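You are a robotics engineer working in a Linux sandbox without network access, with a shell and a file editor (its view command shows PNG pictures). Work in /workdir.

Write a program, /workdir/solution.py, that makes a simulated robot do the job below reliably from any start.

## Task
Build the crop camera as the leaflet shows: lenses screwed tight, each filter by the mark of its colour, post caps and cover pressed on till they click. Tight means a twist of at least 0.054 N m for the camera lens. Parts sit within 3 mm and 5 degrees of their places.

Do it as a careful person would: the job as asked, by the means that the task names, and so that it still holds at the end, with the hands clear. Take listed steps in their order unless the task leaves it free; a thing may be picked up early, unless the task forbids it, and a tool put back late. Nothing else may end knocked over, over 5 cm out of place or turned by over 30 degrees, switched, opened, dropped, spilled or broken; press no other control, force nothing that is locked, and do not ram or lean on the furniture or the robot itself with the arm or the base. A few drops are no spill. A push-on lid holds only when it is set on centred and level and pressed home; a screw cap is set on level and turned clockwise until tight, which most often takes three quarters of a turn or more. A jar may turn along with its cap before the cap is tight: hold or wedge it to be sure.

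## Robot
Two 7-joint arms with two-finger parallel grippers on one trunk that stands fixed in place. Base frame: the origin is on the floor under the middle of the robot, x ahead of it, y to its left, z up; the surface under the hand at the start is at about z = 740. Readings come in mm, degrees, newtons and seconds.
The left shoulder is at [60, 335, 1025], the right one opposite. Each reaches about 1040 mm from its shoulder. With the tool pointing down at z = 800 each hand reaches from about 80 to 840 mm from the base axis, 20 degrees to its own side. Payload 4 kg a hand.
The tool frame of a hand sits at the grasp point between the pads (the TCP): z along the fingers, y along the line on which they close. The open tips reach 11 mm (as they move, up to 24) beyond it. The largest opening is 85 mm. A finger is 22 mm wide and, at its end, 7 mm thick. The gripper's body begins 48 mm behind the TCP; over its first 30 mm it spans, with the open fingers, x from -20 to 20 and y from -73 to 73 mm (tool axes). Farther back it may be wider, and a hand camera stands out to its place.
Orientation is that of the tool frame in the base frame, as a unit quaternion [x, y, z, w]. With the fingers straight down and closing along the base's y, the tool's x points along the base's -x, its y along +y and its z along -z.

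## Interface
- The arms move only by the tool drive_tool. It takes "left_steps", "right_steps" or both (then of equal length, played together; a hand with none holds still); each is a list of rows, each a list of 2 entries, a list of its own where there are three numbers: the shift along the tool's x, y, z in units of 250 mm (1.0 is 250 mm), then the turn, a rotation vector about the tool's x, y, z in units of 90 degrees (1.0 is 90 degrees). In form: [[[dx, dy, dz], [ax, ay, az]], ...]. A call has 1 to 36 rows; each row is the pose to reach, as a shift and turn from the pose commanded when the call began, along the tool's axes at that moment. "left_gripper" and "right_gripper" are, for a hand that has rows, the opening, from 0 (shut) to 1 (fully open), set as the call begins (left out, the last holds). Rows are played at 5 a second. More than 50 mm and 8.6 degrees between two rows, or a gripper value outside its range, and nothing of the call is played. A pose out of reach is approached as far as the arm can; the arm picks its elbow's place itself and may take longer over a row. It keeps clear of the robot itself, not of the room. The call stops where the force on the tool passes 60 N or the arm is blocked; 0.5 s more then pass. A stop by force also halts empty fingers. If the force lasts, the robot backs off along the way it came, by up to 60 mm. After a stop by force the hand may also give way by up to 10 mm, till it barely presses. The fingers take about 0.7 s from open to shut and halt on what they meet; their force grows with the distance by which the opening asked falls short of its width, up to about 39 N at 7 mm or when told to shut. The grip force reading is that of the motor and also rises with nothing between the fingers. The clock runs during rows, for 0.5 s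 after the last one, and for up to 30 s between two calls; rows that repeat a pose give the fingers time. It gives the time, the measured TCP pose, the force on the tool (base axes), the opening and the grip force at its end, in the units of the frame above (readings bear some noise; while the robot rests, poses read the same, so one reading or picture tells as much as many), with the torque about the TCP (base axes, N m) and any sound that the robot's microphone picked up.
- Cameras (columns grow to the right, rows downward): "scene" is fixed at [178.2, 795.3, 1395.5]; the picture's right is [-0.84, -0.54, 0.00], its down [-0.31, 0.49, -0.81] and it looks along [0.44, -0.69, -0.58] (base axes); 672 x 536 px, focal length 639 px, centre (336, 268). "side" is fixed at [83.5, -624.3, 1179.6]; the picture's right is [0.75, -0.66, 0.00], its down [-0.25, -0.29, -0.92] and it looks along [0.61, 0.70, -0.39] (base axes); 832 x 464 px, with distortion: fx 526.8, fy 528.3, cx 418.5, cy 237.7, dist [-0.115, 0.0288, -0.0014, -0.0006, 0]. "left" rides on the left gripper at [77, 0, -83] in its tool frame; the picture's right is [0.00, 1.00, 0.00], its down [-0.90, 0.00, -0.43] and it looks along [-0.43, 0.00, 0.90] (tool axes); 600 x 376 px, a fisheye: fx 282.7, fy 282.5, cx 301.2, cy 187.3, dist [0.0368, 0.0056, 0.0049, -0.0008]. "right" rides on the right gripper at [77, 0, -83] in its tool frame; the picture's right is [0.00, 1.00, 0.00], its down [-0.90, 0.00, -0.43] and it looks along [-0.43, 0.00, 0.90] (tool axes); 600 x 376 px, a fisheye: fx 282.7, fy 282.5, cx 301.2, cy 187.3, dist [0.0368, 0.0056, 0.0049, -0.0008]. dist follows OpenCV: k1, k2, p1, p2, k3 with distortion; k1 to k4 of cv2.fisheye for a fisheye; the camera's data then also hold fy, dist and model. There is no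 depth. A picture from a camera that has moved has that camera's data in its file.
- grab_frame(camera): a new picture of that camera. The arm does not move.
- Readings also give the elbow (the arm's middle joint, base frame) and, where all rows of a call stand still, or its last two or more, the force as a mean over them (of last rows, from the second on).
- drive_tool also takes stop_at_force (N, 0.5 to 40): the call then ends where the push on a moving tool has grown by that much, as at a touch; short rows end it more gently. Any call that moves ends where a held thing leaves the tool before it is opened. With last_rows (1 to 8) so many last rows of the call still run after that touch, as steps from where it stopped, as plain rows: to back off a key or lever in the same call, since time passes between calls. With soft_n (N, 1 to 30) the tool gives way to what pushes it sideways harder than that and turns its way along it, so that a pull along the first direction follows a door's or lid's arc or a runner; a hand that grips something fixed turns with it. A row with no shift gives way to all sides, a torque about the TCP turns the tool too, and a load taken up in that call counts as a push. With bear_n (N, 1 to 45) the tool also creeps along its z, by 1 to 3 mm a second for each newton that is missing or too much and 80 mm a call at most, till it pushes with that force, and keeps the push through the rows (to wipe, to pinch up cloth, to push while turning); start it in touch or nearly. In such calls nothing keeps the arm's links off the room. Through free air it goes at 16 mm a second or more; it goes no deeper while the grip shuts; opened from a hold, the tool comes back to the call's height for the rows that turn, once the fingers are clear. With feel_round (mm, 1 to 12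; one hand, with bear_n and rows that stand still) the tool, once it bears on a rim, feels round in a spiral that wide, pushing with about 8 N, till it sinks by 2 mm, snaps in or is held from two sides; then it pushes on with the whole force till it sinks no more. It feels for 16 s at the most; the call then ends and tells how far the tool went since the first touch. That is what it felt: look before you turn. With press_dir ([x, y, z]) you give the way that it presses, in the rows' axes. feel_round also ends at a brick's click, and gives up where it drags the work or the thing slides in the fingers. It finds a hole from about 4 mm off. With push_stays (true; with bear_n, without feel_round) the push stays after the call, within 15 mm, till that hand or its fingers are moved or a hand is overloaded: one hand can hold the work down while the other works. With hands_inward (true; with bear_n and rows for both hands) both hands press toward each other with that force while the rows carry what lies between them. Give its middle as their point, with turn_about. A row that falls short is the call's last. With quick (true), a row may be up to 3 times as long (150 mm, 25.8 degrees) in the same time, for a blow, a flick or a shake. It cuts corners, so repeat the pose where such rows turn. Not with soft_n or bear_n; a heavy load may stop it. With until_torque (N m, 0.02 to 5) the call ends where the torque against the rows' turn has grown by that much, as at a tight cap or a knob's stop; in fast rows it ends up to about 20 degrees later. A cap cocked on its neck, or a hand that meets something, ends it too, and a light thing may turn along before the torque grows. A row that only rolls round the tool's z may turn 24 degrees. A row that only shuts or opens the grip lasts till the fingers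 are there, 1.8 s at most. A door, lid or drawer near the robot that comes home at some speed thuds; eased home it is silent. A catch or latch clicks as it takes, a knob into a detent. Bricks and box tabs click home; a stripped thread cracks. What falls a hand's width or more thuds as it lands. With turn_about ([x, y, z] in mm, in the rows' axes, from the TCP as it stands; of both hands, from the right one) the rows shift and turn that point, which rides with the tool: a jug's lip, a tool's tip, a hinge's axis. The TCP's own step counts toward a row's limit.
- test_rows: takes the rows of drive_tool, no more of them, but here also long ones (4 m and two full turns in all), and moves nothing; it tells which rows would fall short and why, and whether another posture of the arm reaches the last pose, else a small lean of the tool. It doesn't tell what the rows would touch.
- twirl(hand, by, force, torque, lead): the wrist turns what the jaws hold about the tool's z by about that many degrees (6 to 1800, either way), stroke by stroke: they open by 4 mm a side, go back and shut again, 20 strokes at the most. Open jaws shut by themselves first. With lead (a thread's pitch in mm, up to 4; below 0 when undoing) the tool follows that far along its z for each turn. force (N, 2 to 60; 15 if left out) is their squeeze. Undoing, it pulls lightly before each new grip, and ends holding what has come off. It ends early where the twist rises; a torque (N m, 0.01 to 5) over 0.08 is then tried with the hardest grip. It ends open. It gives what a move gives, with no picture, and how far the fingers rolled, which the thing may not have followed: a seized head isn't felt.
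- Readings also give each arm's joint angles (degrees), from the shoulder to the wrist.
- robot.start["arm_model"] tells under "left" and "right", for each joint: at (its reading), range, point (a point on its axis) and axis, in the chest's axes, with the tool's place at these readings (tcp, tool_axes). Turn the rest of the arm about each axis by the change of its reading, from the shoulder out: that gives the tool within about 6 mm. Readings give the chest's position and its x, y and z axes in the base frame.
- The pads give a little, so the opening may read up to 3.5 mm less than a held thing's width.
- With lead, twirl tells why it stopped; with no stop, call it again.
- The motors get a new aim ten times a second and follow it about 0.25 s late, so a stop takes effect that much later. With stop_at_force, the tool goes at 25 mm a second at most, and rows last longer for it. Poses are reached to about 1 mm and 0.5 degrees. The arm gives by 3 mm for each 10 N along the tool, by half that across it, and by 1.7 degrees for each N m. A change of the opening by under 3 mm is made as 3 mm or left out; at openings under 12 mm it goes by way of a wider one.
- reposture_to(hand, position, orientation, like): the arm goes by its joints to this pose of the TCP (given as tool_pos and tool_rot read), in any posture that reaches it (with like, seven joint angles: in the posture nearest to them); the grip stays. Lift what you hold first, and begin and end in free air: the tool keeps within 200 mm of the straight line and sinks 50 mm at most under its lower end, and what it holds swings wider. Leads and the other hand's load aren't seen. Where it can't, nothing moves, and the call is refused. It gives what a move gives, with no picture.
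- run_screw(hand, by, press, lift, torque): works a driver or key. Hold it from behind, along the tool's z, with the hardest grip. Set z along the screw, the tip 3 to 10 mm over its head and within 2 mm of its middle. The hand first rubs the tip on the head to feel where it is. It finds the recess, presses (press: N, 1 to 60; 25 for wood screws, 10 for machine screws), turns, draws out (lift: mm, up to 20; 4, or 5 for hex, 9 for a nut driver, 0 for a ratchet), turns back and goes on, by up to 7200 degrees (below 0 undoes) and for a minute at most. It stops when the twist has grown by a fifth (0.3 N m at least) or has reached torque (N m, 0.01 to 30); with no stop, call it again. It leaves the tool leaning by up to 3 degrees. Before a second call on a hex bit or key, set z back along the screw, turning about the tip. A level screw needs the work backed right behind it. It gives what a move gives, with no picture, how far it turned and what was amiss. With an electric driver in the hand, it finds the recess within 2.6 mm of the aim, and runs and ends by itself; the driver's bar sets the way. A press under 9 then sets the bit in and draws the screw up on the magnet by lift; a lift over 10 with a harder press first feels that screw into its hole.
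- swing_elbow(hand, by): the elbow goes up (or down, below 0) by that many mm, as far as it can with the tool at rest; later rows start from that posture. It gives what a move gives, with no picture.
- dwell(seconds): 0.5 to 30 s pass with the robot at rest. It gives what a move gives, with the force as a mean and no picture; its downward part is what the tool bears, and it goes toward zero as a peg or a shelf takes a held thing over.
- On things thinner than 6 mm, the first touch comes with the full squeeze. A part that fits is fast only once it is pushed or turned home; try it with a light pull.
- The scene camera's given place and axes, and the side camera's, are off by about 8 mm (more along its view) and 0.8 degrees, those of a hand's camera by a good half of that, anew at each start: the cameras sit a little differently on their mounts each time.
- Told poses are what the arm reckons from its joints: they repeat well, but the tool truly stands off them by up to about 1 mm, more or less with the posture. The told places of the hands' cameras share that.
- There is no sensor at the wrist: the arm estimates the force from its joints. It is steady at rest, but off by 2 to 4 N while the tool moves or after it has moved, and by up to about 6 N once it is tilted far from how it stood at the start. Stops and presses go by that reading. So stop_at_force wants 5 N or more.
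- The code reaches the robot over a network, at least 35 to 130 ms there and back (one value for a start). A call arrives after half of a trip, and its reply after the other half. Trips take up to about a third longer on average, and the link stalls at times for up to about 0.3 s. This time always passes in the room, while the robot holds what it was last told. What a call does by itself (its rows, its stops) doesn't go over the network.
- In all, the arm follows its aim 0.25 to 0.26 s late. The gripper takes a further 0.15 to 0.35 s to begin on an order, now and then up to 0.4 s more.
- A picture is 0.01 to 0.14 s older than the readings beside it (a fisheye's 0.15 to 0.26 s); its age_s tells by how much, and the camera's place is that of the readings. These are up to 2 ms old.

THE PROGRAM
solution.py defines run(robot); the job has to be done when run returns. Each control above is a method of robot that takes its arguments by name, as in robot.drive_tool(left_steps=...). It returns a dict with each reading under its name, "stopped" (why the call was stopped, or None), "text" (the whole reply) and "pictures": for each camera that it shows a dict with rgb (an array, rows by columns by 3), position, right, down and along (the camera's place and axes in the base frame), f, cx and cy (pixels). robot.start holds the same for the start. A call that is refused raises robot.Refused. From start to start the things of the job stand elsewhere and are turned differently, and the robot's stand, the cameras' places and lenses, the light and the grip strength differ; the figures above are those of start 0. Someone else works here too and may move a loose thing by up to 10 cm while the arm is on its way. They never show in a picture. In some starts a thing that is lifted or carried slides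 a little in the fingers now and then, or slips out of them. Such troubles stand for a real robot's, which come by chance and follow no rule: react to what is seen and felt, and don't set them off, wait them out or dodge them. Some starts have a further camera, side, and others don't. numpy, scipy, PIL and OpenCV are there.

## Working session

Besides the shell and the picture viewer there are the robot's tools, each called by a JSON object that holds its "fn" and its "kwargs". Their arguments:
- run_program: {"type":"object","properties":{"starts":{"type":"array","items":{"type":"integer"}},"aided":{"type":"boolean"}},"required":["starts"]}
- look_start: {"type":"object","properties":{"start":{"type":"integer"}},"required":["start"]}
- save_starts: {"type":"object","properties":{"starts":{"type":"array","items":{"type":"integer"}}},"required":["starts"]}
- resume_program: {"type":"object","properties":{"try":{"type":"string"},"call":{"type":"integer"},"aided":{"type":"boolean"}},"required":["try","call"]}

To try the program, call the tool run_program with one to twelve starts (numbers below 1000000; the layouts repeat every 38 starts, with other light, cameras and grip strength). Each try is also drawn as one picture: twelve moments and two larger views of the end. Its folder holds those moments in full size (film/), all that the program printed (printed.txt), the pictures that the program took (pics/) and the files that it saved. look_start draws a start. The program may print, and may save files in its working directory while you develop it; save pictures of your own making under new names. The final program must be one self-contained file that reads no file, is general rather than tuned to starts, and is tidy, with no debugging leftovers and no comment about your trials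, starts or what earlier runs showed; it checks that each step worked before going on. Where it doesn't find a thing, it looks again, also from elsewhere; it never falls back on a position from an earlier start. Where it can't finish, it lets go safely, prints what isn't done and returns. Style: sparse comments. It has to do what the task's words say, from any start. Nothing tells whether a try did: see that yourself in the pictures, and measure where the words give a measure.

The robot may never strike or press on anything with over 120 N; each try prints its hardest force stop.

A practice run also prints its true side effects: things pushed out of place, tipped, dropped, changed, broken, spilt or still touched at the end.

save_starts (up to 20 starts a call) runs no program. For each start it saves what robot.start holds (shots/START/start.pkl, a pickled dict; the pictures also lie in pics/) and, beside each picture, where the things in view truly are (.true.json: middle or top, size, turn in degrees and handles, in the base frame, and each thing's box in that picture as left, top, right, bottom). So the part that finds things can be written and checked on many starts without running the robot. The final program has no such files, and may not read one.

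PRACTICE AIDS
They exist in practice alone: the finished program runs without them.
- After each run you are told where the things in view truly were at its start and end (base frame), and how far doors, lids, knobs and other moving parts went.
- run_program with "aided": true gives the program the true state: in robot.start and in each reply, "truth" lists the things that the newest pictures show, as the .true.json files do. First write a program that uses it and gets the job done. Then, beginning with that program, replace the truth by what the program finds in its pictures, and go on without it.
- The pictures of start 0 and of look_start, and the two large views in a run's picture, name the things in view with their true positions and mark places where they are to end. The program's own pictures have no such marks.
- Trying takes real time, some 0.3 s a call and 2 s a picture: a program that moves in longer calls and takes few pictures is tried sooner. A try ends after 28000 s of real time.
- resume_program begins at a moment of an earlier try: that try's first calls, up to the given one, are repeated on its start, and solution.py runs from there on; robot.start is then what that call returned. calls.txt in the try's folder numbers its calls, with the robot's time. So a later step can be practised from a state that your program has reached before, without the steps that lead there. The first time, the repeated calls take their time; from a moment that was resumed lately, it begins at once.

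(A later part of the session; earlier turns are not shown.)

```bash
cd /workdir && cat > tools/lg.sh <<'E'
#!/bin/bash
# lg.sh run from to : compact log between call numbers
awk -v a=$2 -v b=$3 '/^#/{n=substr($1,2)+0} n>=a && n<=b' /workdir/runs/$1/log.txt | grep -v "^      <" | grep -v "^    stock" | sed -e 's/ q  *$//' -e 's/ q  \[/ [/' -e 's/<jig q0.00 [^|]*|/</' -e 's/stopped in row/stop/' -e 's/ (\(left\|right\) hand)//' | cut -c1-${4:-190}
E
chmod +x tools/lg.sh; for r in 0 4 6; do grep -n "END" runs/016_start$r/log.txt | cut -c1-900; done; tools/lg.sh 016_start6 68 135
```

```text
457:END sim 656 real 844 cpu 35 ['#78 TROUBLE the post cap does not go in with this grip', '#312 TROUBLE no way to take the lens', '#313 TROUBLE no way to take the lens', '#314 TROUBLE no way to take the lens', '#326 TROUBLE right arm: out of reach', '#326 TROUBLE no way to take the lens', '#326 TROUBLE no way to take the lens', '#326 TROUBLE no way to take the lens', '#327 TROUBLE right arm: out of reach', '#327 TROUBLE no way to take the lens']
601:END sim 651 real 747 cpu 52 ['#35 TROUBLE the board does not go in with this grip', '#95 TROUBLE the post cap does not go in with this grip', '#106 TROUBLE the post cap is not where it was', '#117 TROUBLE the post cap does not go in with this grip', '#258 TROUBLE the lens is not where it was', '#264 TROUBLE the lens is not where it was', '#268 TROUBLE the lens has moved', '#299 TROUBLE right arm: stopped in row 6 (right hand): the arm was blocked (upper arm on something outside); the commanded pose is now the measured one', '#317 TROUBLE the lens does not go in with this grip', '#344 UNSURE', '#351 TROUBLE right arm: out of reach', '#352 TROUBLE right arm: out of reach', '#353 TROUBLE right arm: out of reach']
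413:END sim 482 real 631 cpu 35 ['#58 TROUBLE left arm: stopped in row 3 (left hand): the held thing left the tool; the commanded pose is now the measured one', '#102 TROUBLE the post cap does not go in with this grip', '#118 TROUBLE the post cap does not go in with this grip', '#136 TROUBLE left arm: stopped in row 9 (left hand): the held thing left the tool; the commanded pose is now the measured one', '#166 TROUBLE the post cap does not go in with this grip', '#225 UNSURE', '#241 TROUBLE the post cap does not click', '#256 TROUBLE the post cap does not click', '#271 TROUBLE the post cap does not click']
#69 130s r look_around/travel 14 [566.6,-289.4,940.0 yaw -110 tilt 15 roll -0] F 0,0,-2 op 85.1 q -16,31,-18,89,-6,56,74 
#71 134s r look_around/travel 15 [663.0,-183.8,936.2 yaw 160 tilt 20 roll -0] F -1,0,0 op 85.1 q 31,37,19,80,0,48,-37 
    update <cover q0.83 783.3,-129.4,760.8 t0 y69 | ERR 0.3,-0.4,-1.2 t0 y-111> S27
    update <rack q0.58 660.1,-175.7,750.1 t0 y90> S27
    update <tray q0.57 650.4,385.4,743.9 t0 y90> S27
    update <green filter q0.70 428.3,-177.9,746.0 t0 y-3 | ERR 0.3,0.1,-0.0 t0 y129> S27
    update <red filter q0.84 485.8,11.4,745.3 t0 y27 | ERR -0.2,0.4,-0.7 t0 y136> S27
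    update <purple filter q0.72 427.5,-237.0,745.8 t0 y12 | ERR -0.5,0.0,-0.2 t0 y-49> S27
    update <yellow filter q0.75 584.4,-32.9,746.0 t0 y53 | ERR 0.4,-0.9,0.0 t0 y-77> S27
    update <post cap q0.80 579.0,88.3,746.9 t0 y-85 | ERR 0.0,0.3,-0.1 t0 y145> S27
    update <post cap q0.79 530.1,-6.6,746.4 t0 y-16 | ERR 0.1,-0.6,-0.6 t0 y-83> S27
    update <lens q0.67 613.0,-286.8,749.0 t90 y102 | ERR 0.0,0.2,-0.0 t90 y103> S27
    update <lens q0.58 660.2,-153.1,754.6 t0 y-170 | ERR 0.2,-0.1,0.6 t0 y-90> S27
    update <lens q0.58 625.0,-169.1,748.9 t90 y-117 | ERR 0.0,-0.1,-0.1 t90 y-115> S27
    plan 0 7.37 left [436.9,285.9,767.1 yaw 137 tilt 6 roll -6] 
    plan 5 7.52 left [436.9,285.9,767.1 yaw 137 tilt 6 roll -6] 
#73 140s r park/travel 12 [380.1,-449.8,1000.9 yaw 120 tilt 0 roll 0] F 1,1,-1 op 85.1 q 7,8,32,108,-4,66,-34 
#74 144s l pick/travel 16 [432.7,281.8,816.6 yaw 137 tilt 6 roll -6] F 1,-0,0 op 85.1 q -17,35,-40,120,47,39,-13 
    update <lens mount q0.68 420.1,305.2,744.3 t2 y137 | ERR 0.1,1.2,-0.7 t0 y-43> S28
    plan 0 4.83 left [437.9,287.6,766.5 yaw 137 tilt 2 roll -2] 
#76 147s l attempt/pick 5 [436.4,287.4,788.3 yaw 137 tilt 2 roll -2] F 0,0,-0 op 85.1
    update <lens mount q0.72 420.1,305.1,744.6 t1 y137 | ERR 0.1,1.1,-0.4 t0 y-43> S29
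#78 149s l pick/move 5 [436.5,287.4,788.5 yaw 137 tilt 2 roll -2] F 0,0,-1 op 36.0
#79 151s l pick/creep 8 [437.4,287.7,766.2 yaw 137 tilt 2 roll -2] F 0,-1,1 op 36.0
#80 152s l pick/grip 1 [437.4,287.7,766.4 yaw 137 tilt 2 roll -2] F 0,-0,1 op 25.9
#81 155s l attempt/pick 8 [436.2,286.5,816.6 yaw 137 tilt 2 roll -2] F 0,-0,-1 op 25.9
    load <lens mount q0.73 418.8,303.9,794.9 t1 y137 | ERR -0.2,0.9,-0.1 t0 y-43> change -0.06,-0.22,-0.06 S30
    goal 2.67 [662.1,124.4,793.8 yaw -90 tilt 1 roll -1] 
#83 159s l line_up/travel 20 [661.9,125.0,833.9 yaw -90 tilt 1 roll -1] F -1,-1,-2 op 25.9 q 15,57,-9,55,8,70,-113 
    load <lens mount q0.68 661.4,100.5,812.2 t0 y-90 | ERR 0.4,0.5,0.2 t1 y90> change 0.00,0.01,-0.12 S31
    work 0.58 199 < ERR 0.8,0.5,0.0 t0 y-90> 
    work 0.42 107 < ERR 1.0,0.6,0.0 t0 y-90> 
#85 161s l line_up/move 4 [661.6,125.8,818.1 yaw -89 tilt 2 roll -2] F 1,0,-1 op 25.9
    load <lens mount q0.67 661.2,101.2,796.4 t0 y-89 | ERR 0.2,0.2,0.4 t0 y91> change -0.06,0.00,0.04 S32
    work 0.55 197 < ERR 1.0,0.5,0.0 t0 y-90> 
    work 0.38 103 < ERR 1.1,0.5,0.0 t0 y-90> 
#87 162s l line_up/move 3 [661.5,125.7,816.3 yaw -90 tilt 2 roll -2] F -0,-0,-1 op 25.9
#88 166s l set_in/creep 15 [661.9,125.4,793.1 yaw -90 tilt 2 roll -2] F -1,0,0 op 25.9 ['stop 15: force']
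    down -0.58 
#89 167s l let_go/grip 1 [661.9,125.3,793.2 yaw -90 tilt 2 roll -2] F 0,-0,0 op 32.3
#90 169s l attempt/let_go 5 [663.4,125.7,838.3 yaw -90 tilt 2 roll -2] F -1,-1,1 op 32.3
#91 171s l attempt/move 5 [663.4,126.0,837.9 yaw -90 tilt 2 roll -2] F -1,-1,1 op 85.1
    work 0.58 346 < ERR 1.2,0.4,0.0 t0 y-90> 
    work 0.44 193 < ERR 1.0,0.5,0.0 t0 y-90> 
    check <lens mount q0.57 661.0,101.0,771.7 t1 y-90 | ERR -0.0,1.0,-0.3 t0 y90> -0.13,0.49,-0.31 S33
    plan 0 1.58 left [579.0,88.3,766.6 yaw 90 tilt 0 roll -0] 
    plan 0 1.88 left [530.0,-6.6,766.0 yaw -15 tilt 0 roll -0] 
#93 177s l pick/travel 20 [592.8,94.6,820.1 yaw 120 tilt 1 roll 0] F 0,0,-0 op 85.1 q 4,56,-41,72,37,65,12 
#94 179s l pick/travel 6 [578.6,89.0,816.1 yaw 90 tilt 0 roll 0] F 1,-0,0 op 85.1 q 2,58,-48,75,43,66,36 
    update <post cap q0.70 579.2,88.3,746.9 t0 y111 | ERR 0.2,0.3,-0.1 t0 y145> S34
    plan 0 1.58 left [579.2,88.3,766.5 yaw 90 tilt 0 roll 0] 
#96 181s l attempt/pick 5 [578.7,88.7,788.3 yaw 90 tilt 0 roll -0] F 0,-0,0 op 85.1
    update <post cap q0.70 579.4,88.4,746.9 t0 y94 | ERR 0.4,0.4,-0.1 t0 y145> S35
#98 183s l pick/move 5 [579.9,89.1,788.5 yaw 90 tilt 0 roll -0] F -0,0,-1 op 24.8
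#99 186s l pick/creep 8 [578.9,89.3,766.2 yaw 90 tilt 0 roll -0] F -1,-0,-1 op 24.8
#100 187s l pick/grip 1 [578.9,89.4,766.3 yaw 90 tilt 0 roll -0] F -2,-0,-0 op 14.7
#101 189s l attempt/pick 8 [579.1,88.6,816.5 yaw 90 tilt 0 roll -0] F 0,-0,-0 op 14.7
    load <post cap q0.60 579.5,86.3,796.0 t34 y90 | ERR 0.5,-0.7,-1.0 t0 y145> change 1.39,-0.33,1.08 S36
    goal inf [674.6,186.9,800.6 yaw 0 tilt 34 roll -0] 
    TROUBLE the post cap does not go in with this grip 
#103 190s l recover/move 4 [579.1,88.5,862.5 yaw 90 tilt 0 roll -0] F 0,-1,-2 op 14.7
    goal 7.07 [430.9,2.2,770.4 yaw 60 tilt 0 roll -0] 
#104 193s l put_down/travel 8 [430.8,2.5,790.3 yaw 60 tilt 0 roll 0] F -0,0,1 op 14.7 q 12,55,-52,94,50,57,38 
    load <post cap q0.57 429.9,0.3,769.7 t34 y60 | ERR -0.1,-0.7,-1.3 t0 y115> change 0.11,0.06,0.10 S37
#106 193s l put_down/move 1 [430.7,2.4,785.7 yaw 60 tilt 0 roll -0] F -0,1,1 op 14.7
#107 196s l put_down/creep 8 [430.9,2.4,766.1 yaw 60 tilt 0 roll -0] F -0,1,3 op 14.7
#108 197s l let_go/grip 1 [431.0,2.3,764.8 yaw 60 tilt 0 roll -0] F 0,-0,0 op 22.1
#109 198s l put_down/let_go 5 [431.3,1.9,809.7 yaw 60 tilt 0 roll -0] F 0,0,-1 op 22.1
    plan 0 1.88 left [530.0,-6.6,766.0 yaw -15 tilt 0 roll -0] 
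    plan 0 3.90 left [428.1,-3.1,767.2 yaw -120 tilt 6 roll 0] 
#110 202s l pick/travel 12 [530.1,-6.4,815.7 yaw -15 tilt 0 roll -0] F -1,0,0 op 85.1 q 8,67,-67,74,60,76,122 
    update <red filter q0.79 485.3,12.5,745.2 t0 y20 | ERR -0.7,1.5,-0.8 t0 y136> S38
    update <yellow filter q0.72 583.4,-31.4,745.9 t0 y131 | ERR -0.6,0.6,-0.1 t0 y-77> S38
    update <post cap q0.73 529.1,-5.3,746.4 t0 y-16 | ERR -0.9,0.7,-0.6 t0 y-83> S38
    plan 0 1.91 left [529.1,-5.3,766.0 yaw -15 tilt 0 roll -0] 
#112 204s l attempt/pick 5 [529.2,-4.9,788.0 yaw -15 tilt 0 roll -0] F 0,0,0 op 85.1
    update <red filter q0.71 485.7,12.3,745.3 t0 y15 | ERR -0.3,1.3,-0.7 t0 y136> S39
    update <yellow filter q0.64 583.7,-31.5,746.0 t0 y167 | ERR -0.3,0.5,0.0 t0 y-77> S39
    update <post cap q0.64 529.6,-5.5,746.5 t0 y-13 | ERR -0.4,0.5,-0.5 t0 y-83> S39
#114 207s l pick/move 5 [530.3,-5.7,788.2 yaw -15 tilt 0 roll -0] F -1,0,-0 op 25.6
#115 209s l pick/creep 8 [529.5,-5.1,765.8 yaw -15 tilt 0 roll -0] F -1,-1,2 op 25.6
#116 210s l pick/grip 1 [529.9,-5.3,766.3 yaw -15 tilt 0 roll -0] F 0,0,1 op 14.7
#117 213s l attempt/pick 8 [530.3,-5.2,816.2 yaw -15 tilt 0 roll -0] F -1,-0,-1 op 14.7
    load <post cap q0.45 528.5,-4.9,795.6 t34 y-13 | ERR -1.5,1.1,-1.4 t0 y-83> change 1.63,-0.11,0.72 S40
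    goal inf [658.2,173.8,801.1 yaw -105 tilt 34 roll -1] 
    TROUBLE the post cap does not go in with this grip 
#119 214s l recover/move 4 [529.9,-5.3,860.9 yaw -15 tilt 0 roll -0] F -0,0,-0 op 14.7
    goal 7.64 [461.8,-60.3,770.6 yaw -15 tilt 0 roll -0] 
#120 216s l put_down/travel 6 [461.5,-60.2,790.2 yaw -15 tilt 0 roll -0] F -0,-0,-0 op 14.7 q 15,67,-64,79,61,71,111 
    load <post cap q0.34 460.1,-60.1,769.9 t34 y-13 | ERR -0.9,0.9,-2.1 t0 y-83> change -0.43,-0.09,-0.29 S41
#122 217s l put_down/move 1 [461.3,-59.8,785.7 yaw -15 tilt 0 roll -0] F 1,0,1 op 14.7
#123 219s l put_down/creep 8 [461.1,-60.2,765.2 yaw -15 tilt 0 roll -0] F -1,1,3 op 14.7
#124 220s l let_go/grip 1 [460.9,-60.1,764.1 yaw -15 tilt 0 roll 0] F -0,-0,0 op 22.4
#125 222s l put_down/let_go 5 [461.1,-60.1,809.9 yaw -15 tilt 0 roll -0] F -0,-0,-1 op 22.4
    plan 0 3.90 left [428.1,-3.1,767.2 yaw -120 tilt 6 roll 0] 
    plan 0 5.01 left [455.1,-59.3,767.3 yaw 165 tilt 4 roll -1] 
#126 227s l pick/travel 20 [441.6,-26.8,814.3 yaw 135 tilt 4 roll 4] F -0,0,-0 op 84.8 q 19,49,-38,88,31,52,-20 
#127 230s l pick/travel 16 [428.3,-3.0,817.5 yaw -120 tilt 6 roll 0] F -0,-0,-1 op 84.8 q 31,41,-12,95,3,44,-102 
    update <red filter q0.78 486.3,11.8,745.2 t0 y11 | ERR 0.3,0.8,-0.8 t0 y136> S42
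    update <post cap q0.67 431.4,1.9,747.0 t0 y-76 | ERR 0.4,0.9,-0.0 t0 y115> S42
    plan 0 1.58 left [431.4,1.9,766.6 yaw -120 tilt 0 roll 0] 
#129 233s l attempt/pick 5 [431.0,2.4,788.8 yaw -120 tilt 0 roll -0] F -0,0,-0 op 84.8
    update <red filter q0.81 486.4,11.6,745.2 t0 y4 | ERR 0.4,0.6,-0.8 t0 y136> S43
    update <post cap q0.68 431.4,1.8,747.0 t0 y-96 | ERR 0.4,0.8,-0.0 t0 y115> S43
#131 236s l pick/move 5 [431.3,1.7,788.9 yaw -120 tilt 0 roll -0] F -0,0,-0 op 24.8
#132 238s l pick/creep 8 [431.0,1.9,766.9 yaw -120 tilt 0 roll -0] F -0,-1,0 op 24.8
#133 239s l pick/grip 1 [431.0,1.9,766.9 yaw -120 tilt 0 roll -0] F -0,-1,0 op 14.7
#134 241s l attempt/pick 8 [431.2,1.7,817.1 yaw -120 tilt 0 roll -0] F -0,-1,-1 op 14.7
    load <post cap q0.15 431.2,1.6,797.1 t0 y-117 | ERR 1.2,0.6,0.1 t0 y115> change -0.21,0.02,0.05 S44
    goal 0.01 [661.1,186.3,804.9 yaw -90 tilt 0 roll 0] 
```

```bash
cd /workdir && tools/lg.sh 016_start6 48 60; echo; tools/lg.sh 016_start4 290 354 | grep -v "work\|plan\|update"
```

```text
#49 97s l pick/travel 18 [416.0,313.1,817.4 yaw 150 tilt 6 roll -5] F -0,-1,0 op 85.1 q -24,34,-43,123,48,38,-23 
    update <lens mount q0.64 397.7,332.3,744.5 t1 y150 | ERR -0.3,1.3,-0.5 t0 y-30> S19
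    plan 0 4.79 left [419.1,319.1,766.7 yaw 150 tilt 1 roll -1] 
#51 99s l attempt/pick 5 [418.4,318.7,788.4 yaw 150 tilt 2 roll -2] F -1,-1,1 op 85.1
    update <lens mount q0.64 397.7,332.3,744.6 t1 y150 | ERR -0.3,1.3,-0.4 t0 y-30> S20
#53 102s l pick/move 5 [418.5,318.7,788.5 yaw 150 tilt 2 roll -2] F -1,-1,1 op 36.5
#54 104s l pick/creep 8 [418.7,319.1,766.5 yaw 150 tilt 2 roll -2] F -1,0,1 op 36.5
#55 105s l pick/grip 1 [418.7,319.2,766.6 yaw 150 tilt 2 roll -2] F -1,1,1 op 25.9
#56 107s l attempt/pick 8 [418.1,318.1,816.3 yaw 150 tilt 2 roll -2] F -0,-1,-1 op 25.9
    load <lens mount q0.71 396.8,331.4,794.3 t1 y150 | ERR -0.2,1.4,-0.7 t0 y-30> change -0.40,-0.03,-0.09 S21
    goal 1.62 [661.1,74.8,794.1 yaw 90 tilt 1 roll -1] 
#58 108s l line_up/travel 11 [493.4,242.2,821.2 yaw 131 tilt 1 roll -1] F -1,-0,0 op 0.0 q -19,46,-50,104,45,52,-3 ['stop 3: the held thing left the tool']
    TROUBLE left arm: stop 3: the held thing left the tool; the commanded pose is now the measured one 
#59 110s l recover/move 4 [492.5,241.3,866.7 yaw 131 tilt 1 roll -1] F -0,-0,-2 op 0.0
#60 114s l look_around/travel 17 [529.7,190.0,942.8 yaw 20 tilt 12 roll 0] F -0,-0,-0 op 85.1 q -20,61,-82,74,48,95,107 

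#290 546s r pick/creep 8 [703.0,-281.7,768.4 yaw -160 tilt 15 roll -0] F 2,1,0 op 28.1
#291 548s r pick/grip 1 [702.9,-281.6,768.6 yaw -160 tilt 15 roll -0] F 1,1,0 op 17.9
#292 550s r attempt/pick 8 [702.9,-281.9,818.4 yaw -160 tilt 15 roll -0] F 1,1,-1 op 17.9
    load <lens q0.46 693.3,-285.8,799.4 t83 y-161 | ERR 0.3,0.2,0.4 t90 y117> change 1.32,0.38,-1.18 S81
    goal 2.42 [643.4,-38.8,798.0 yaw -150 tilt 68 roll 1] 
#294 555s r line_up/travel 14 [644.1,-38.9,823.8 yaw -150 tilt 68 roll 1] F 3,1,-2 op 17.9 q -19,93,-72,119,173,69,-96 
    load <lens q0.35 659.5,-30.9,811.4 t0 y133 | ERR -0.5,-0.9,0.4 t7 y-151> change 0.09,0.03,-0.32 S82
#296 556s r line_up/move 4 [643.6,-39.3,807.3 yaw -149 tilt 68 roll 1] F 3,1,-2 op 17.9
    load <lens q0.29 659.0,-31.4,795.2 t0 y7 | ERR -1.0,-0.4,1.2 t7 y-151> change 0.12,-0.00,-0.20 S83
#298 558s r line_up/move 3 [643.7,-39.2,804.6 yaw -150 tilt 68 roll 1] F 3,0,-2 op 17.9
#299 560s r set_in/creep 7 [652.2,-44.2,814.2 yaw -148 tilt 70 roll 3] F 2,1,-3 op 17.9 ['the right upper arm leant on something, up to 65 N', 'hardest press of base, trunk or arm so far: 64
    TROUBLE right arm: stop 6: the arm was blocked (upper arm on something outside); the commanded pose is now the measured one 
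#300 562s r recover/move 4 [650.6,-41.4,859.5 yaw -148 tilt 70 roll 3] F 3,0,-2 op 17.9 ['hardest press of base, trunk or arm so far: 64 N', 'stops so far: 1']
    goal 9.85 [458.9,-17.7,763.6 yaw -88 tilt 70 roll 3] 
#301 566s r put_down/travel 15 [459.0,-17.7,783.7 yaw -88 tilt 70 roll 3] F 3,0,-4 op 17.9 q -33,85,-54,112,130,-16,-23 ['hardest press of base, trunk or arm so far: 64 N', 'stops so far: 1'
    load <lens q0.41 460.2,-0.2,771.8 t2 y34 | ERR 0.2,-0.2,0.8 t5 y-87> change -0.07,0.08,-0.15 S84
#303 566s r put_down/move 1 [459.1,-17.6,778.9 yaw -88 tilt 69 roll 3] F 3,0,-2 op 17.9 ['hardest press of base, trunk or arm so far: 64 N', 'stops so far: 1']
#304 569s r put_down/creep 8 [458.9,-17.5,764.2 yaw -88 tilt 70 roll 3] F 2,-0,-3 op 17.9 ['hardest press of base, trunk or arm so far: 64 N', 'stops so far: 1', 'stop 8: force']
#305 570s r let_go/grip 1 [458.9,-17.5,764.2 yaw -88 tilt 69 roll 3] F 2,0,-3 op 24.8 ['hardest press of base, trunk or arm so far: 64 N', 'stops so far: 1']
#306 572s r put_down/let_go 5 [456.5,-17.0,809.0 yaw -88 tilt 69 roll 3] F 4,0,-3 op 24.8 ['hardest press of base, trunk or arm so far: 64 N', 'stops so far: 1']
#307 577s r pick/travel 14 [459.8,-0.5,820.0 yaw -150 tilt 3 roll -0] F -0,1,0 op 85.1 q 66,47,45,94,140,-54,-157 ['hardest press of base, trunk or arm so far: 64 N', 'stops so far: 1']
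#309 580s r attempt/pick 5 [460.6,-1.2,791.5 yaw -150 tilt 2 roll 0] F 1,1,-0 op 85.1 ['hardest press of base, trunk or arm so far: 64 N', 'stops so far: 1']
#311 583s r pick/move 5 [460.7,-1.1,791.8 yaw -150 tilt 2 roll 0] F 0,1,0 op 27.6 ['hardest press of base, trunk or arm so far: 64 N', 'stops so far: 1']
#312 585s r pick/creep 8 [461.1,-1.7,769.1 yaw -150 tilt 2 roll 0] F 1,1,0 op 27.6 ['hardest press of base, trunk or arm so far: 64 N', 'stops so far: 1']
#313 586s r pick/grip 1 [461.2,-1.9,769.2 yaw -150 tilt 2 roll 0] F 1,0,1 op 17.9 ['hardest press of base, trunk or arm so far: 64 N', 'stops so far: 1']
#314 588s r attempt/pick 8 [461.4,-1.7,819.9 yaw -150 tilt 2 roll 0] F -0,1,-0 op 17.9 ['hardest press of base, trunk or arm so far: 64 N', 'stops so far: 1']
    load <lens q0.47 461.9,-1.7,802.2 t2 y29 | ERR 0.9,0.3,0.2 t0 y-87> change -0.48,0.28,0.57 S87
    goal 0.11 [659.0,-30.9,803.2 yaw -141 tilt 0 roll -0] 
#316 591s r line_up/travel 9 [659.3,-31.3,828.0 yaw -140 tilt 0 roll 0] F -0,0,1 op 17.9 q 40,65,43,46,141,-79,-150 ['hardest press of base, trunk or arm so far: 64 N', 'stops so far: 1']
    load <lens q0.52 659.9,-31.4,811.6 t9 y-149 | ERR 0.9,-0.4,1.6 t2 y-78> change 0.69,0.16,-1.34 S88
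    goal inf [662.4,-31.3,801.6 yaw 29 tilt 9 roll 2] 
    TROUBLE the lens does not go in with this grip 
#318 592s r recover/move 4 [658.6,-31.8,872.8 yaw -140 tilt 0 roll 0] F -1,1,-1 op 17.9 ['hardest press of base, trunk or arm so far: 64 N', 'stops so far: 1']
    goal 7.08 [459.4,0.1,768.7 yaw -140 tilt 0 roll 0] 
#319 595s r put_down/travel 9 [459.6,1.2,788.6 yaw -141 tilt 0 roll 0] F 0,0,1 op 17.9 q 64,51,42,91,140,-54,-149 ['hardest press of base, trunk or arm so far: 64 N', 'stops so far: 1']
    load <lens q0.73 460.1,1.0,772.2 t9 y-150 | ERR 1.1,-0.0,1.2 t2 y-78> change -0.10,0.07,0.08 S89
#321 596s r put_down/move 1 [459.3,0.3,783.7 yaw -141 tilt 0 roll 0] F 1,2,1 op 17.9 ['hardest press of base, trunk or arm so far: 64 N', 'stops so far: 1']
#322 598s r put_down/creep 8 [459.7,1.2,769.5 yaw -141 tilt 0 roll 0] F 0,1,1 op 17.9 ['hardest press of base, trunk or arm so far: 64 N', 'stops so far: 1', 'stop 8: force']
#323 599s r let_go/grip 1 [459.7,1.2,769.5 yaw -141 tilt 0 roll 0] F 0,0,0 op 25.5 ['hardest press of base, trunk or arm so far: 64 N', 'stops so far: 1']
#324 601s r put_down/let_go 5 [459.7,1.2,814.5 yaw -140 tilt 0 roll -0] F 0,1,-0 op 25.5 ['hardest press of base, trunk or arm so far: 64 N', 'stops so far: 1']
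#325 604s r pick/travel 4 [461.0,1.8,823.0 yaw -150 tilt 1 roll 0] F 0,1,-1 op 85.1 q 66,50,47,88,141,-61,-159 ['hardest press of base, trunk or arm so far: 64 N', 'stops so far: 1']
#327 607s r attempt/pick 5 [459.8,1.3,794.7 yaw -150 tilt 1 roll 0] F -0,-0,-0 op 85.1 ['hardest press of base, trunk or arm so far: 64 N', 'stops so far: 1']
#329 609s r pick/move 5 [459.9,1.5,795.0 yaw -150 tilt 1 roll 0] F 1,1,-0 op 28.3 ['hardest press of base, trunk or arm so far: 64 N', 'stops so far: 1']
#330 612s r pick/creep 8 [460.2,1.8,773.0 yaw -150 tilt 1 roll -0] F 1,1,-0 op 28.3 ['hardest press of base, trunk or arm so far: 64 N', 'stops so far: 1']
#331 613s r pick/grip 1 [460.2,1.8,773.0 yaw -150 tilt 1 roll 0] F 1,1,-0 op 17.9 ['hardest press of base, trunk or arm so far: 64 N', 'stops so far: 1']
#332 615s r attempt/pick 8 [460.1,1.8,823.1 yaw -150 tilt 1 roll 0] F 1,0,-1 op 17.9 ['hardest press of base, trunk or arm so far: 64 N', 'stops so far: 1']
    load <lens q0.62 459.4,1.0,803.0 t9 y-151 | ERR 1.4,-0.0,1.0 t0 y-78> change 0.25,0.38,0.11 S92
    goal 0.31 [657.4,-33.1,805.5 yaw -140 tilt 8 roll 0] 
#334 617s r line_up/travel 9 [657.2,-32.4,829.7 yaw -140 tilt 8 roll -0] F 2,0,-0 op 17.9 q 43,59,42,62,138,-65,-143 ['hardest press of base, trunk or arm so far: 64 N', 'stops so far: 1']
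    load <lens q0.46 659.1,-31.5,809.7 t0 y67 | ERR 0.1,0.5,1.7 t9 y-68> change -0.12,0.10,0.01 S93
#336 619s r line_up/move 4 [657.2,-32.6,814.0 yaw -140 tilt 8 roll -0] F 1,1,-0 op 17.9 ['hardest press of base, trunk or arm so far: 64 N', 'stops so far: 1']
    load <lens q0.42 659.1,-31.7,793.9 t0 y64 | ERR 0.1,0.3,0.9 t9 y-68> change -0.14,0.03,0.13 S94
#338 620s r line_up/move 3 [657.3,-32.5,812.5 yaw -140 tilt 8 roll 0] F 0,1,-0 op 17.9 ['hardest press of base, trunk or arm so far: 64 N', 'stops so far: 1']
#339 622s r set_in/creep 7 [657.7,-32.4,807.5 yaw -140 tilt 7 roll 0] F 1,2,2 op 17.7 ['hardest press of base, trunk or arm so far: 64 N', 'stops so far: 1', 'stop 7: force']
    down 1.86 
#340 631s r set_in/feel 3 [659.4,-31.1,806.4 yaw -140 tilt 7 roll 0] F -0,1,1 op 17.7 ['the right tool went since the first touch: [1.6, 1.2, -0.9]', 'hardest press of base, trunk or arm so 
    felt 1.77,1.69,0.76 
#341 632s r let_go/grip 1 [659.4,-31.1,806.3 yaw -140 tilt 7 roll 0] F 0,1,-0 op 25.5 ['hardest press of base, trunk or arm so far: 64 N', 'stops so far: 1']
#342 634s r attempt/let_go 5 [659.8,-30.4,851.5 yaw -140 tilt 7 roll 0] F -0,1,0 op 25.5 ['hardest press of base, trunk or arm so far: 64 N', 'stops so far: 1']
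#343 636s r attempt/move 5 [659.9,-30.4,850.7 yaw -140 tilt 7 roll 0] F 1,1,1 op 84.9 ['hardest press of base, trunk or arm so far: 64 N', 'stops so far: 1']
    check <lens q0.25 659.0,-31.7,785.8 t0 y147 | ERR -1.0,-1.7,0.8 t0 y-64> -0.40,0.37,0.32 S95
    UNSURE 
#345 640s r attempt/travel 14 [659.5,-31.7,841.2 yaw -53 tilt 0 roll -0] F -1,2,1 op 49.9 q 36,62,31,45,153,-78,-68 ['hardest press of base, trunk or arm so far: 64 N', 'stops so far: 1']
#347 642s r attempt/move 4 [659.1,-31.4,825.3 yaw -53 tilt 0 roll -0] F 1,2,0 op 23.9 ['hardest press of base, trunk or arm so far: 64 N', 'stops so far: 1']
#348 642s r take_lens/move 1 [659.1,-31.6,823.2 yaw -53 tilt 0 roll -0] F 0,0,0 op 23.9 ['hardest press of base, trunk or arm so far: 64 N', 'stops so far: 1']
#349 644s r take_lens/creep 4 [659.1,-31.1,811.6 yaw -53 tilt 0 roll -0] F 2,1,0 op 23.9 ['hardest press of base, trunk or arm so far: 64 N', 'stops so far: 1']
#350 645s r take_lens/grip 1 [659.2,-31.1,811.6 yaw -53 tilt 0 roll -0] F 1,1,0 op 17.7 ['hardest press of base, trunk or arm so far: 64 N', 'stops so far: 1']
#351 648s r attempt/spin 12 [659.3,-30.9,811.5 yaw -176 tilt 0 roll -0] F 1,-1,-0 op 17.7 q 48,81,91,48,96,-97,-175 ['right hand out of reach, approached as far as the arm can: row 6 (row 6:
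    TROUBLE right arm: out of reach 
#352 649s r recover/move 4 [658.3,-30.3,826.2 yaw -176 tilt 0 roll -0] F 2,1,-5 op 17.7 ['right hand out of reach, approached as far as the arm can: row 2 (row 2: joint 7 at its end (1 is at
    TROUBLE right arm: out of reach 
#353 650s r recover/move 4 [656.9,-29.3,838.7 yaw -175 tilt 0 roll 0] F 1,2,-4 op 17.7 ['right hand out of reach, approached as far as the arm can: row 2 (row 2: joint 7 at its end (1 is at 
    TROUBLE right arm: out of reach 
#354 651s r recover/move 4 [655.9,-28.7,850.5 yaw -175 tilt 0 roll 0] F 1,1,-5 op 17.7 ['right hand out of reach, approached as far as the arm can: row 2 (row 2: joint 7 at its end (1 is at 
END sim 651 real 747 cpu 52 ['#35 TROUBLE the board does not go in with this grip', '#95 TROUBLE the post cap does not go in with this grip', '#106 TROUBLE the post cap is not where it was',
```

```bash
cd /workdir && tools/lg.sh 016_start0 118 200 | grep -v "plan"; tools/lg.sh 016_start0 314 328 | grep "^#"
```

```text
#119 214s l pick/move 5 [461.0,4.0,788.4 yaw -150 tilt 0 roll 0] F -0,-1,-1 op 25.3
#120 216s l pick/creep 8 [460.9,3.6,766.2 yaw -150 tilt 0 roll 0] F -1,-1,-1 op 25.3
#121 218s l pick/grip 1 [460.9,3.6,766.3 yaw -150 tilt 0 roll 0] F -1,-1,-1 op 14.7
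#122 220s l attempt/pick 8 [461.0,3.6,816.5 yaw -150 tilt 0 roll 0] F -1,-1,-3 op 14.7
    load <post cap q0.40 461.0,3.4,797.0 t0 y38 | ERR 0.0,0.4,-0.0 t0 y117> change -0.20,0.12,0.08 S39
    goal 0.02 [609.5,64.1,804.5 yaw -140 tilt 0 roll 0] 
#124 222s l line_up/travel 7 [610.0,64.1,834.7 yaw -141 tilt 0 roll 0] F -1,-1,1 op 14.7 q 32,52,14,66,-12,64,-58 
    load <post cap q0.53 609.7,63.7,814.9 t0 y-160 | ERR 0.7,0.7,-1.1 t0 y126> change -0.44,-0.01,0.24 S40
    work 0.52 498 < ERR 0.5,0.6,0.0 t0 y-90> 
    work 0.47 402 < ERR 0.7,0.6,0.0 t0 y-90> 
#126 224s l line_up/move 4 [610.3,64.7,818.8 yaw -140 tilt 0 roll 0] F -0,-2,0 op 14.7
    load <post cap q0.55 609.9,64.2,798.7 t0 y-155 | ERR -0.1,0.2,-1.3 t0 y127> change -0.30,-0.02,0.29 S41
    work 0.52 438 < ERR 0.5,0.8,0.0 t0 y-90> 
    work 0.44 335 < ERR 0.6,0.9,0.0 t0 y-90> 
#128 225s l line_up/move 3 [610.8,64.5,816.5 yaw -140 tilt 0 roll 0] F 0,-2,1 op 14.7
#129 228s l set_in/creep 9 [610.7,64.5,804.0 yaw -140 tilt 0 roll 0] F -2,0,6 op 14.7
    down -1.07 
#130 230s l let_go/grip 1 [610.5,64.5,804.1 yaw -140 tilt 1 roll -0] F 0,-0,-1 op 22.1
#131 231s l attempt/let_go 5 [610.7,64.9,845.3 yaw -140 tilt 0 roll 0] F -1,-2,-1 op 22.1
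#132 234s l attempt/move 5 [610.5,65.1,844.5 yaw -140 tilt 1 roll 0] F -0,-1,-1 op 85.1
    work 0.57 524 < ERR 0.5,0.7,0.0 t0 y-90> 
    work 0.50 401 < ERR 0.5,0.7,0.0 t0 y-90> 
    check <post cap q0.82 610.4,64.4,784.4 t1 y-127 | ERR 0.4,0.4,-0.6 t0 y126> 0.28,-0.52,-0.62 S42
#134 235s l attempt/travel 3 [610.1,64.6,836.1 yaw -140 tilt 0 roll -0] F 1,-1,2 op 0.0 q 32,52,14,65,-12,64,-58 
#135 239s l attempt/creep 14 [610.3,64.5,815.7 yaw -140 tilt 0 roll -0] F -0,-1,1 op 0.0 ['stop 14: force']
#136 240s l attempt/move 4 [610.4,64.4,815.5 yaw -140 tilt 0 roll 0] F -2,-0,6 op 0.0
#137 242s l attempt/move 4 [610.5,64.4,815.4 yaw -140 tilt 0 roll 0] F -4,0,11 op 0.0
#138 243s l attempt/move 4 [610.7,64.3,815.3 yaw -140 tilt 0 roll 0] F -5,1,15 op 0.0
#139 244s l attempt/move 4 [610.6,64.0,814.2 yaw -140 tilt 0 roll 0] F -6,2,20 op 0.0 ['heard: snap']
#140 246s l attempt/move 5 [610.2,64.6,840.9 yaw -140 tilt 0 roll 0] F -1,-1,-2 op 0.0
#141 250s l pick/travel 11 [608.6,-145.9,826.7 yaw -75 tilt 8 roll 0] F 0,-0,0 op 85.1 q 46,66,24,37,-28,74,-134 
    update <lens q0.62 609.5,-146.6,754.2 t0 y73 | ERR -0.5,1.4,0.2 t0 y-90> S43
    update <lens q0.52 656.7,-112.3,751.2 t99 y-128 | ERR -2.3,0.7,2.2 t90 y-122> S43
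#143 253s l attempt/pick 5 [608.8,-144.4,798.6 yaw -75 tilt 8 roll 0] F -1,-2,-0 op 85.1
    update <lens q0.60 609.7,-146.9,754.3 t0 y71 | ERR -0.3,1.1,0.3 t0 y-90> S44
    update <lens q0.50 656.8,-112.3,751.3 t97 y-128 | ERR -2.2,0.7,2.3 t90 y-122> S44
#145 256s l pick/move 5 [608.9,-144.4,798.8 yaw -75 tilt 8 roll 0] F -1,-2,0 op 28.1
#146 258s l pick/creep 8 [609.6,-144.7,776.7 yaw -75 tilt 8 roll 0] F -1,-2,-0 op 28.1
#147 259s l pick/grip 1 [609.7,-144.7,777.0 yaw -75 tilt 8 roll 0] F -0,-2,0 op 17.7
#148 262s l attempt/pick 8 [609.0,-144.8,826.8 yaw -75 tilt 8 roll 0] F 0,-3,1 op 17.7
    load <lens q0.38 609.8,-147.0,804.2 t0 y46 | ERR -0.2,-0.0,-0.8 t0 y-90> change -0.23,0.04,-0.09 S45
    goal 0.25 [609.3,209.6,808.1 yaw -55 tilt 8 roll -0] 
#150 265s l line_up/travel 12 [609.0,209.3,832.9 yaw -55 tilt 8 roll 0] F 1,-1,-1 op 17.7 q 24,44,26,86,-31,51,-112 
    load <lens q0.36 610.5,207.3,810.3 t0 y-178 | ERR -0.5,0.3,0.3 t0 y-70> change -0.07,0.02,0.03 S46
    work 0.47 384 < ERR -0.4,0.2,0.0 t0 y-90> 
    work 0.43 272 < ERR 0.0,-0.1,0.0 t0 y-90> 
#152 267s l line_up/move 4 [608.4,208.4,817.0 yaw -55 tilt 8 roll -0] F -0,-1,-0 op 17.7
    load <lens q0.29 609.9,206.5,794.4 t0 y-154 | ERR -0.1,0.5,-0.6 t0 y-70> change 0.07,0.03,0.01 S47
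    work 0.53 330 < ERR -0.0,0.0,0.0 t0 y-90> 
    work 0.45 218 < ERR 0.1,-0.2,0.0 t0 y-90> 
#154 268s l line_up/move 3 [608.3,208.6,815.3 yaw -55 tilt 8 roll 0] F -0,-1,-1 op 17.7
#155 270s l set_in/creep 7 [608.8,208.3,810.4 yaw -55 tilt 8 roll 0] F -0,-1,0 op 17.7 ['stop 6: force']
    down 2.28 
#156 278s l set_in/feel 3 [606.7,209.7,807.7 yaw -55 tilt 10 roll 1] F 1,-1,0 op 17.7 ['the left tool went since the first touch: [-2.3, 0.8, -0.1]', 'stop 3: it sank and bears again, or is 
    felt -2.17,0.91,-0.42 
#157 280s l let_go/grip 1 [606.7,209.8,807.8 yaw -55 tilt 10 roll 1] F 1,-1,-1 op 25.5
#158 282s l attempt/let_go 5 [605.6,210.2,852.5 yaw -55 tilt 10 roll 1] F 0,-3,-2 op 25.5
#159 284s l attempt/move 5 [605.5,210.4,852.3 yaw -55 tilt 10 roll 1] F 0,-3,-2 op 85.1
    work 0.51 546 < ERR -0.5,0.3,0.0 t0 y-90> 
    work 0.50 410 < ERR -1.1,0.1,0.0 t0 y-90> 
    check <lens q0.31 608.7,207.3,784.6 t1 y93 | ERR -0.3,0.3,-0.4 t0 y-70> -1.64,0.55,-0.92 S48
#161 287s l attempt/travel 8 [609.1,206.5,841.2 yaw -93 tilt 2 roll 2] F -0,-1,-0 op 50.4 q 23,45,20,81,-18,56,-86 
#162 288s l travel/move 3 [610.7,207.3,841.8 yaw -93 tilt 0 roll 0] F 1,-2,0 op 50.4
    work 0.57 592 < ERR -0.4,-0.2,0.0 t0 y-90> 
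    work 0.53 467 < ERR -0.4,-0.1,0.0 t0 y-90> 
#164 290s l attempt/move 4 [611.2,207.3,826.0 yaw -93 tilt 0 roll 0] F 1,0,0 op 24.4
#165 291s l take_lens/move 1 [611.0,207.4,823.7 yaw -93 tilt 0 roll 0] F 1,-1,1 op 24.4
#166 292s l take_lens/creep 4 [611.6,207.5,812.1 yaw -93 tilt 0 roll -0] F 0,-1,1 op 24.4
#167 293s l take_lens/grip 1 [610.8,207.6,811.8 yaw -93 tilt 0 roll -0] F -0,-2,2 op 17.9
#168 298s l attempt/spin 12 [610.6,207.3,811.4 yaw 11 tilt 0 roll 0] F -3,-3,-1 op 17.9 q -17,68,-70,77,63,77,116 
#169 299s l attempt/grip 1 [611.7,207.9,811.5 yaw 11 tilt 0 roll 0] F 1,-1,1 op 22.8
#170 300s l attempt/move 1 [611.4,207.2,823.5 yaw 11 tilt 0 roll 0] F -0,-0,-1 op 22.8
#171 304s l attempt/spin 12 [611.6,206.8,822.7 yaw -93 tilt 0 roll 0] F 1,-1,-0 op 22.8 q 43,61,65,80,-56,74,-62 
#172 305s l take_lens/move 1 [611.2,207.3,823.0 yaw -93 tilt 0 roll 0] F 2,-2,0 op 22.8
#173 306s l take_lens/creep 4 [610.8,207.0,811.0 yaw -93 tilt 0 roll 0] F 1,-2,1 op 22.8
#174 308s l take_lens/grip 1 [610.7,207.1,811.2 yaw -93 tilt 0 roll -0] F -2,-3,1 op 17.9
#175 312s l attempt/spin 12 [611.4,207.6,810.8 yaw 12 tilt 0 roll 0] F -1,1,-0 op 17.7 q -16,64,-63,77,58,72,118 
#176 313s l attempt/grip 1 [611.5,207.6,810.9 yaw 12 tilt 0 roll 0] F -0,1,0 op 22.8
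#177 314s l attempt/move 1 [610.8,208.0,822.2 yaw 12 tilt 0 roll 0] F 2,-0,-2 op 22.8
#178 318s l attempt/spin 12 [611.0,206.8,823.1 yaw -93 tilt 0 roll 0] F 1,-1,0 op 22.8 q 40,57,57,80,-49,69,-66 
#179 319s l take_lens/move 1 [611.2,207.0,822.5 yaw -93 tilt 0 roll -0] F 1,-1,1 op 22.8
#180 320s l take_lens/creep 4 [611.2,207.3,810.7 yaw -93 tilt 0 roll -0] F 0,-1,2 op 22.8
#181 321s l take_lens/grip 1 [610.8,207.2,810.7 yaw -93 tilt 0 roll -0] F -2,-3,2 op 17.7
#182 326s l attempt/spin 12 [611.6,207.5,810.2 yaw 11 tilt 0 roll 0] F -0,-1,-1 op 17.7 q -12,59,-52,77,48,66,124 
#183 327s l attempt/grip 1 [611.6,207.4,810.3 yaw 11 tilt 0 roll 0] F 0,-2,-0 op 22.8
#184 328s l attempt/move 1 [611.1,207.7,821.6 yaw 11 tilt 0 roll 0] F 0,-0,-0 op 22.8
#185 332s l attempt/spin 12 [611.3,206.9,822.0 yaw -93 tilt 0 roll 0] F 2,0,-0 op 22.8 q 41,58,58,80,-50,70,-65 
#186 332s l take_lens/move 1 [611.0,207.3,821.7 yaw -93 tilt 0 roll 0] F 2,-0,-0 op 22.8
#187 334s l take_lens/creep 4 [611.4,206.9,809.1 yaw -93 tilt 0 roll 0] F 2,-1,2 op 22.8
#188 335s l take_lens/grip 1 [610.7,207.0,809.4 yaw -93 tilt 0 roll -0] F -1,-1,3 op 17.9
#189 339s l attempt/spin 12 [611.0,207.7,808.9 yaw 11 tilt 0 roll -0] F -2,-1,-2 op 17.9 q -16,65,-63,78,58,72,118 
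#190 340s l attempt/grip 1 [611.1,207.7,808.9 yaw 12 tilt 0 roll 0] F 0,1,-2 op 22.8
#191 341s l attempt/move 1 [611.5,207.1,820.8 yaw 12 tilt 0 roll 0] F 1,-2,-0 op 22.8
#192 343s l attempt/spin 6 [611.3,206.9,821.1 yaw 132 tilt 0 roll 0] F -1,-2,0 op 22.8 q 22,48,18,79,-16,56,47 
#193 344s l take_lens/move 1 [611.1,207.3,820.7 yaw 132 tilt 0 roll 0] F -2,-2,0 op 22.8
#194 346s l take_lens/creep 4 [611.3,207.2,808.4 yaw 132 tilt 0 roll 0] F -0,-1,-1 op 22.8
#195 360s l persist/attempt 0 [610.3,207.2,808.8 yaw 63 tilt 0 roll -0] F 0,-2,0 op 26.5 ['fingers rolled: 61.0', 'strokes: 3', 'stopped: the twist at the wrist rose to the torque asked for'
#196 360s l attempt/move 1 [610.1,207.3,823.3 yaw 63 tilt 0 roll -0] F -1,-1,-2 op 26.5
#197 366s l pick/travel 21 [550.8,-19.0,819.8 yaw -147 tilt 13 roll 6] F 1,0,0 op 85.1 q 42,53,27,71,-38,65,-40 
#198 368s l pick/travel 6 [538.2,-64.2,818.9 yaw -117 tilt 15 roll -0] F 3,-0,-1 op 85.1 q 47,56,31,68,-44,68,-71 
    update <lens q0.46 534.0,-73.2,749.6 t78 y-120 | ERR -0.0,0.8,0.6 t90 y-120> S50
#200 370s l attempt/pick 5 [538.4,-64.9,790.0 yaw -120 tilt 10 roll -0] F 2,-1,0 op 85.1
    update <lens q0.49 534.5,-72.2,750.7 t85 y-119 | ERR 0.5,1.8,1.7 t90 y-120> S51
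#314 627s l recover/move 4 [609.9,130.1,914.0 yaw 55 tilt 0 roll 0] F 2,-1,0 op 26.5
#315 630s l look_around/travel 7 [543.9,249.4,962.7 yaw 20 tilt 12 roll -0] F -1,-3,-1 op 84.9 q 13,36,13,72,-12,83,161 
#317 633s l look_around/travel 14 [581.4,349.3,959.5 yaw 110 tilt 15 roll -0] F 1,-1,1 op 84.9 q 9,33,32,84,-34,70,101 
#319 637s l look_around/travel 15 [678.5,244.8,955.5 yaw -160 tilt 20 roll 0] F 0,-2,1 op 84.9 q 44,46,61,79,-39,58,-3 
#321 640s l park/travel 12 [379.1,449.0,1000.6 yaw -127 tilt 0 roll 0] F 0,-0,-0 op 84.9 q 44,20,85,109,-22,70,-5 
#322 645s r look_around/travel 20 [507.5,-295.5,971.6 yaw -66 tilt 9 roll -7] F 1,-0,0 op 84.9 q 25,32,38,84,159,-80,-51 
#323 647s r look_around/travel 8 [545.2,-250.2,962.7 yaw -20 tilt 12 roll -0] F 1,-0,0 op 84.9 q 20,38,25,72,161,-85,-14 
#325 652s r look_around/travel 20 [566.0,-305.8,961.4 yaw 130 tilt 10 roll -5] F 0,1,-0 op 84.9 q 2,32,8,79,165,-72,140 
#326 654s r look_around/travel 18 [571.9,-320.5,961.2 yaw 171 tilt 11 roll -11] F 1,0,1 op 84.9 q -14,32,-13,80,175,-68,175 ['right hand out of reach, approached as far as the arm can: row 6
#327 655s r look_around/travel 21 [572.2,-318.6,960.9 yaw 171 tilt 11 roll -11] F 2,-1,-0 op 84.9 q -13,32,-13,80,175,-68,175 ['right hand out of reach, approached as far as the arm can: row
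#328 656s r park/travel 8 [492.2,-372.1,977.6 yaw 165 tilt 6 roll -6] F -0,0,1 op 84.9 q -14,22,-6,93,175,-66,176 ['right hand out of reach, approached as far as the arm can: row 3 (row 3: j
```

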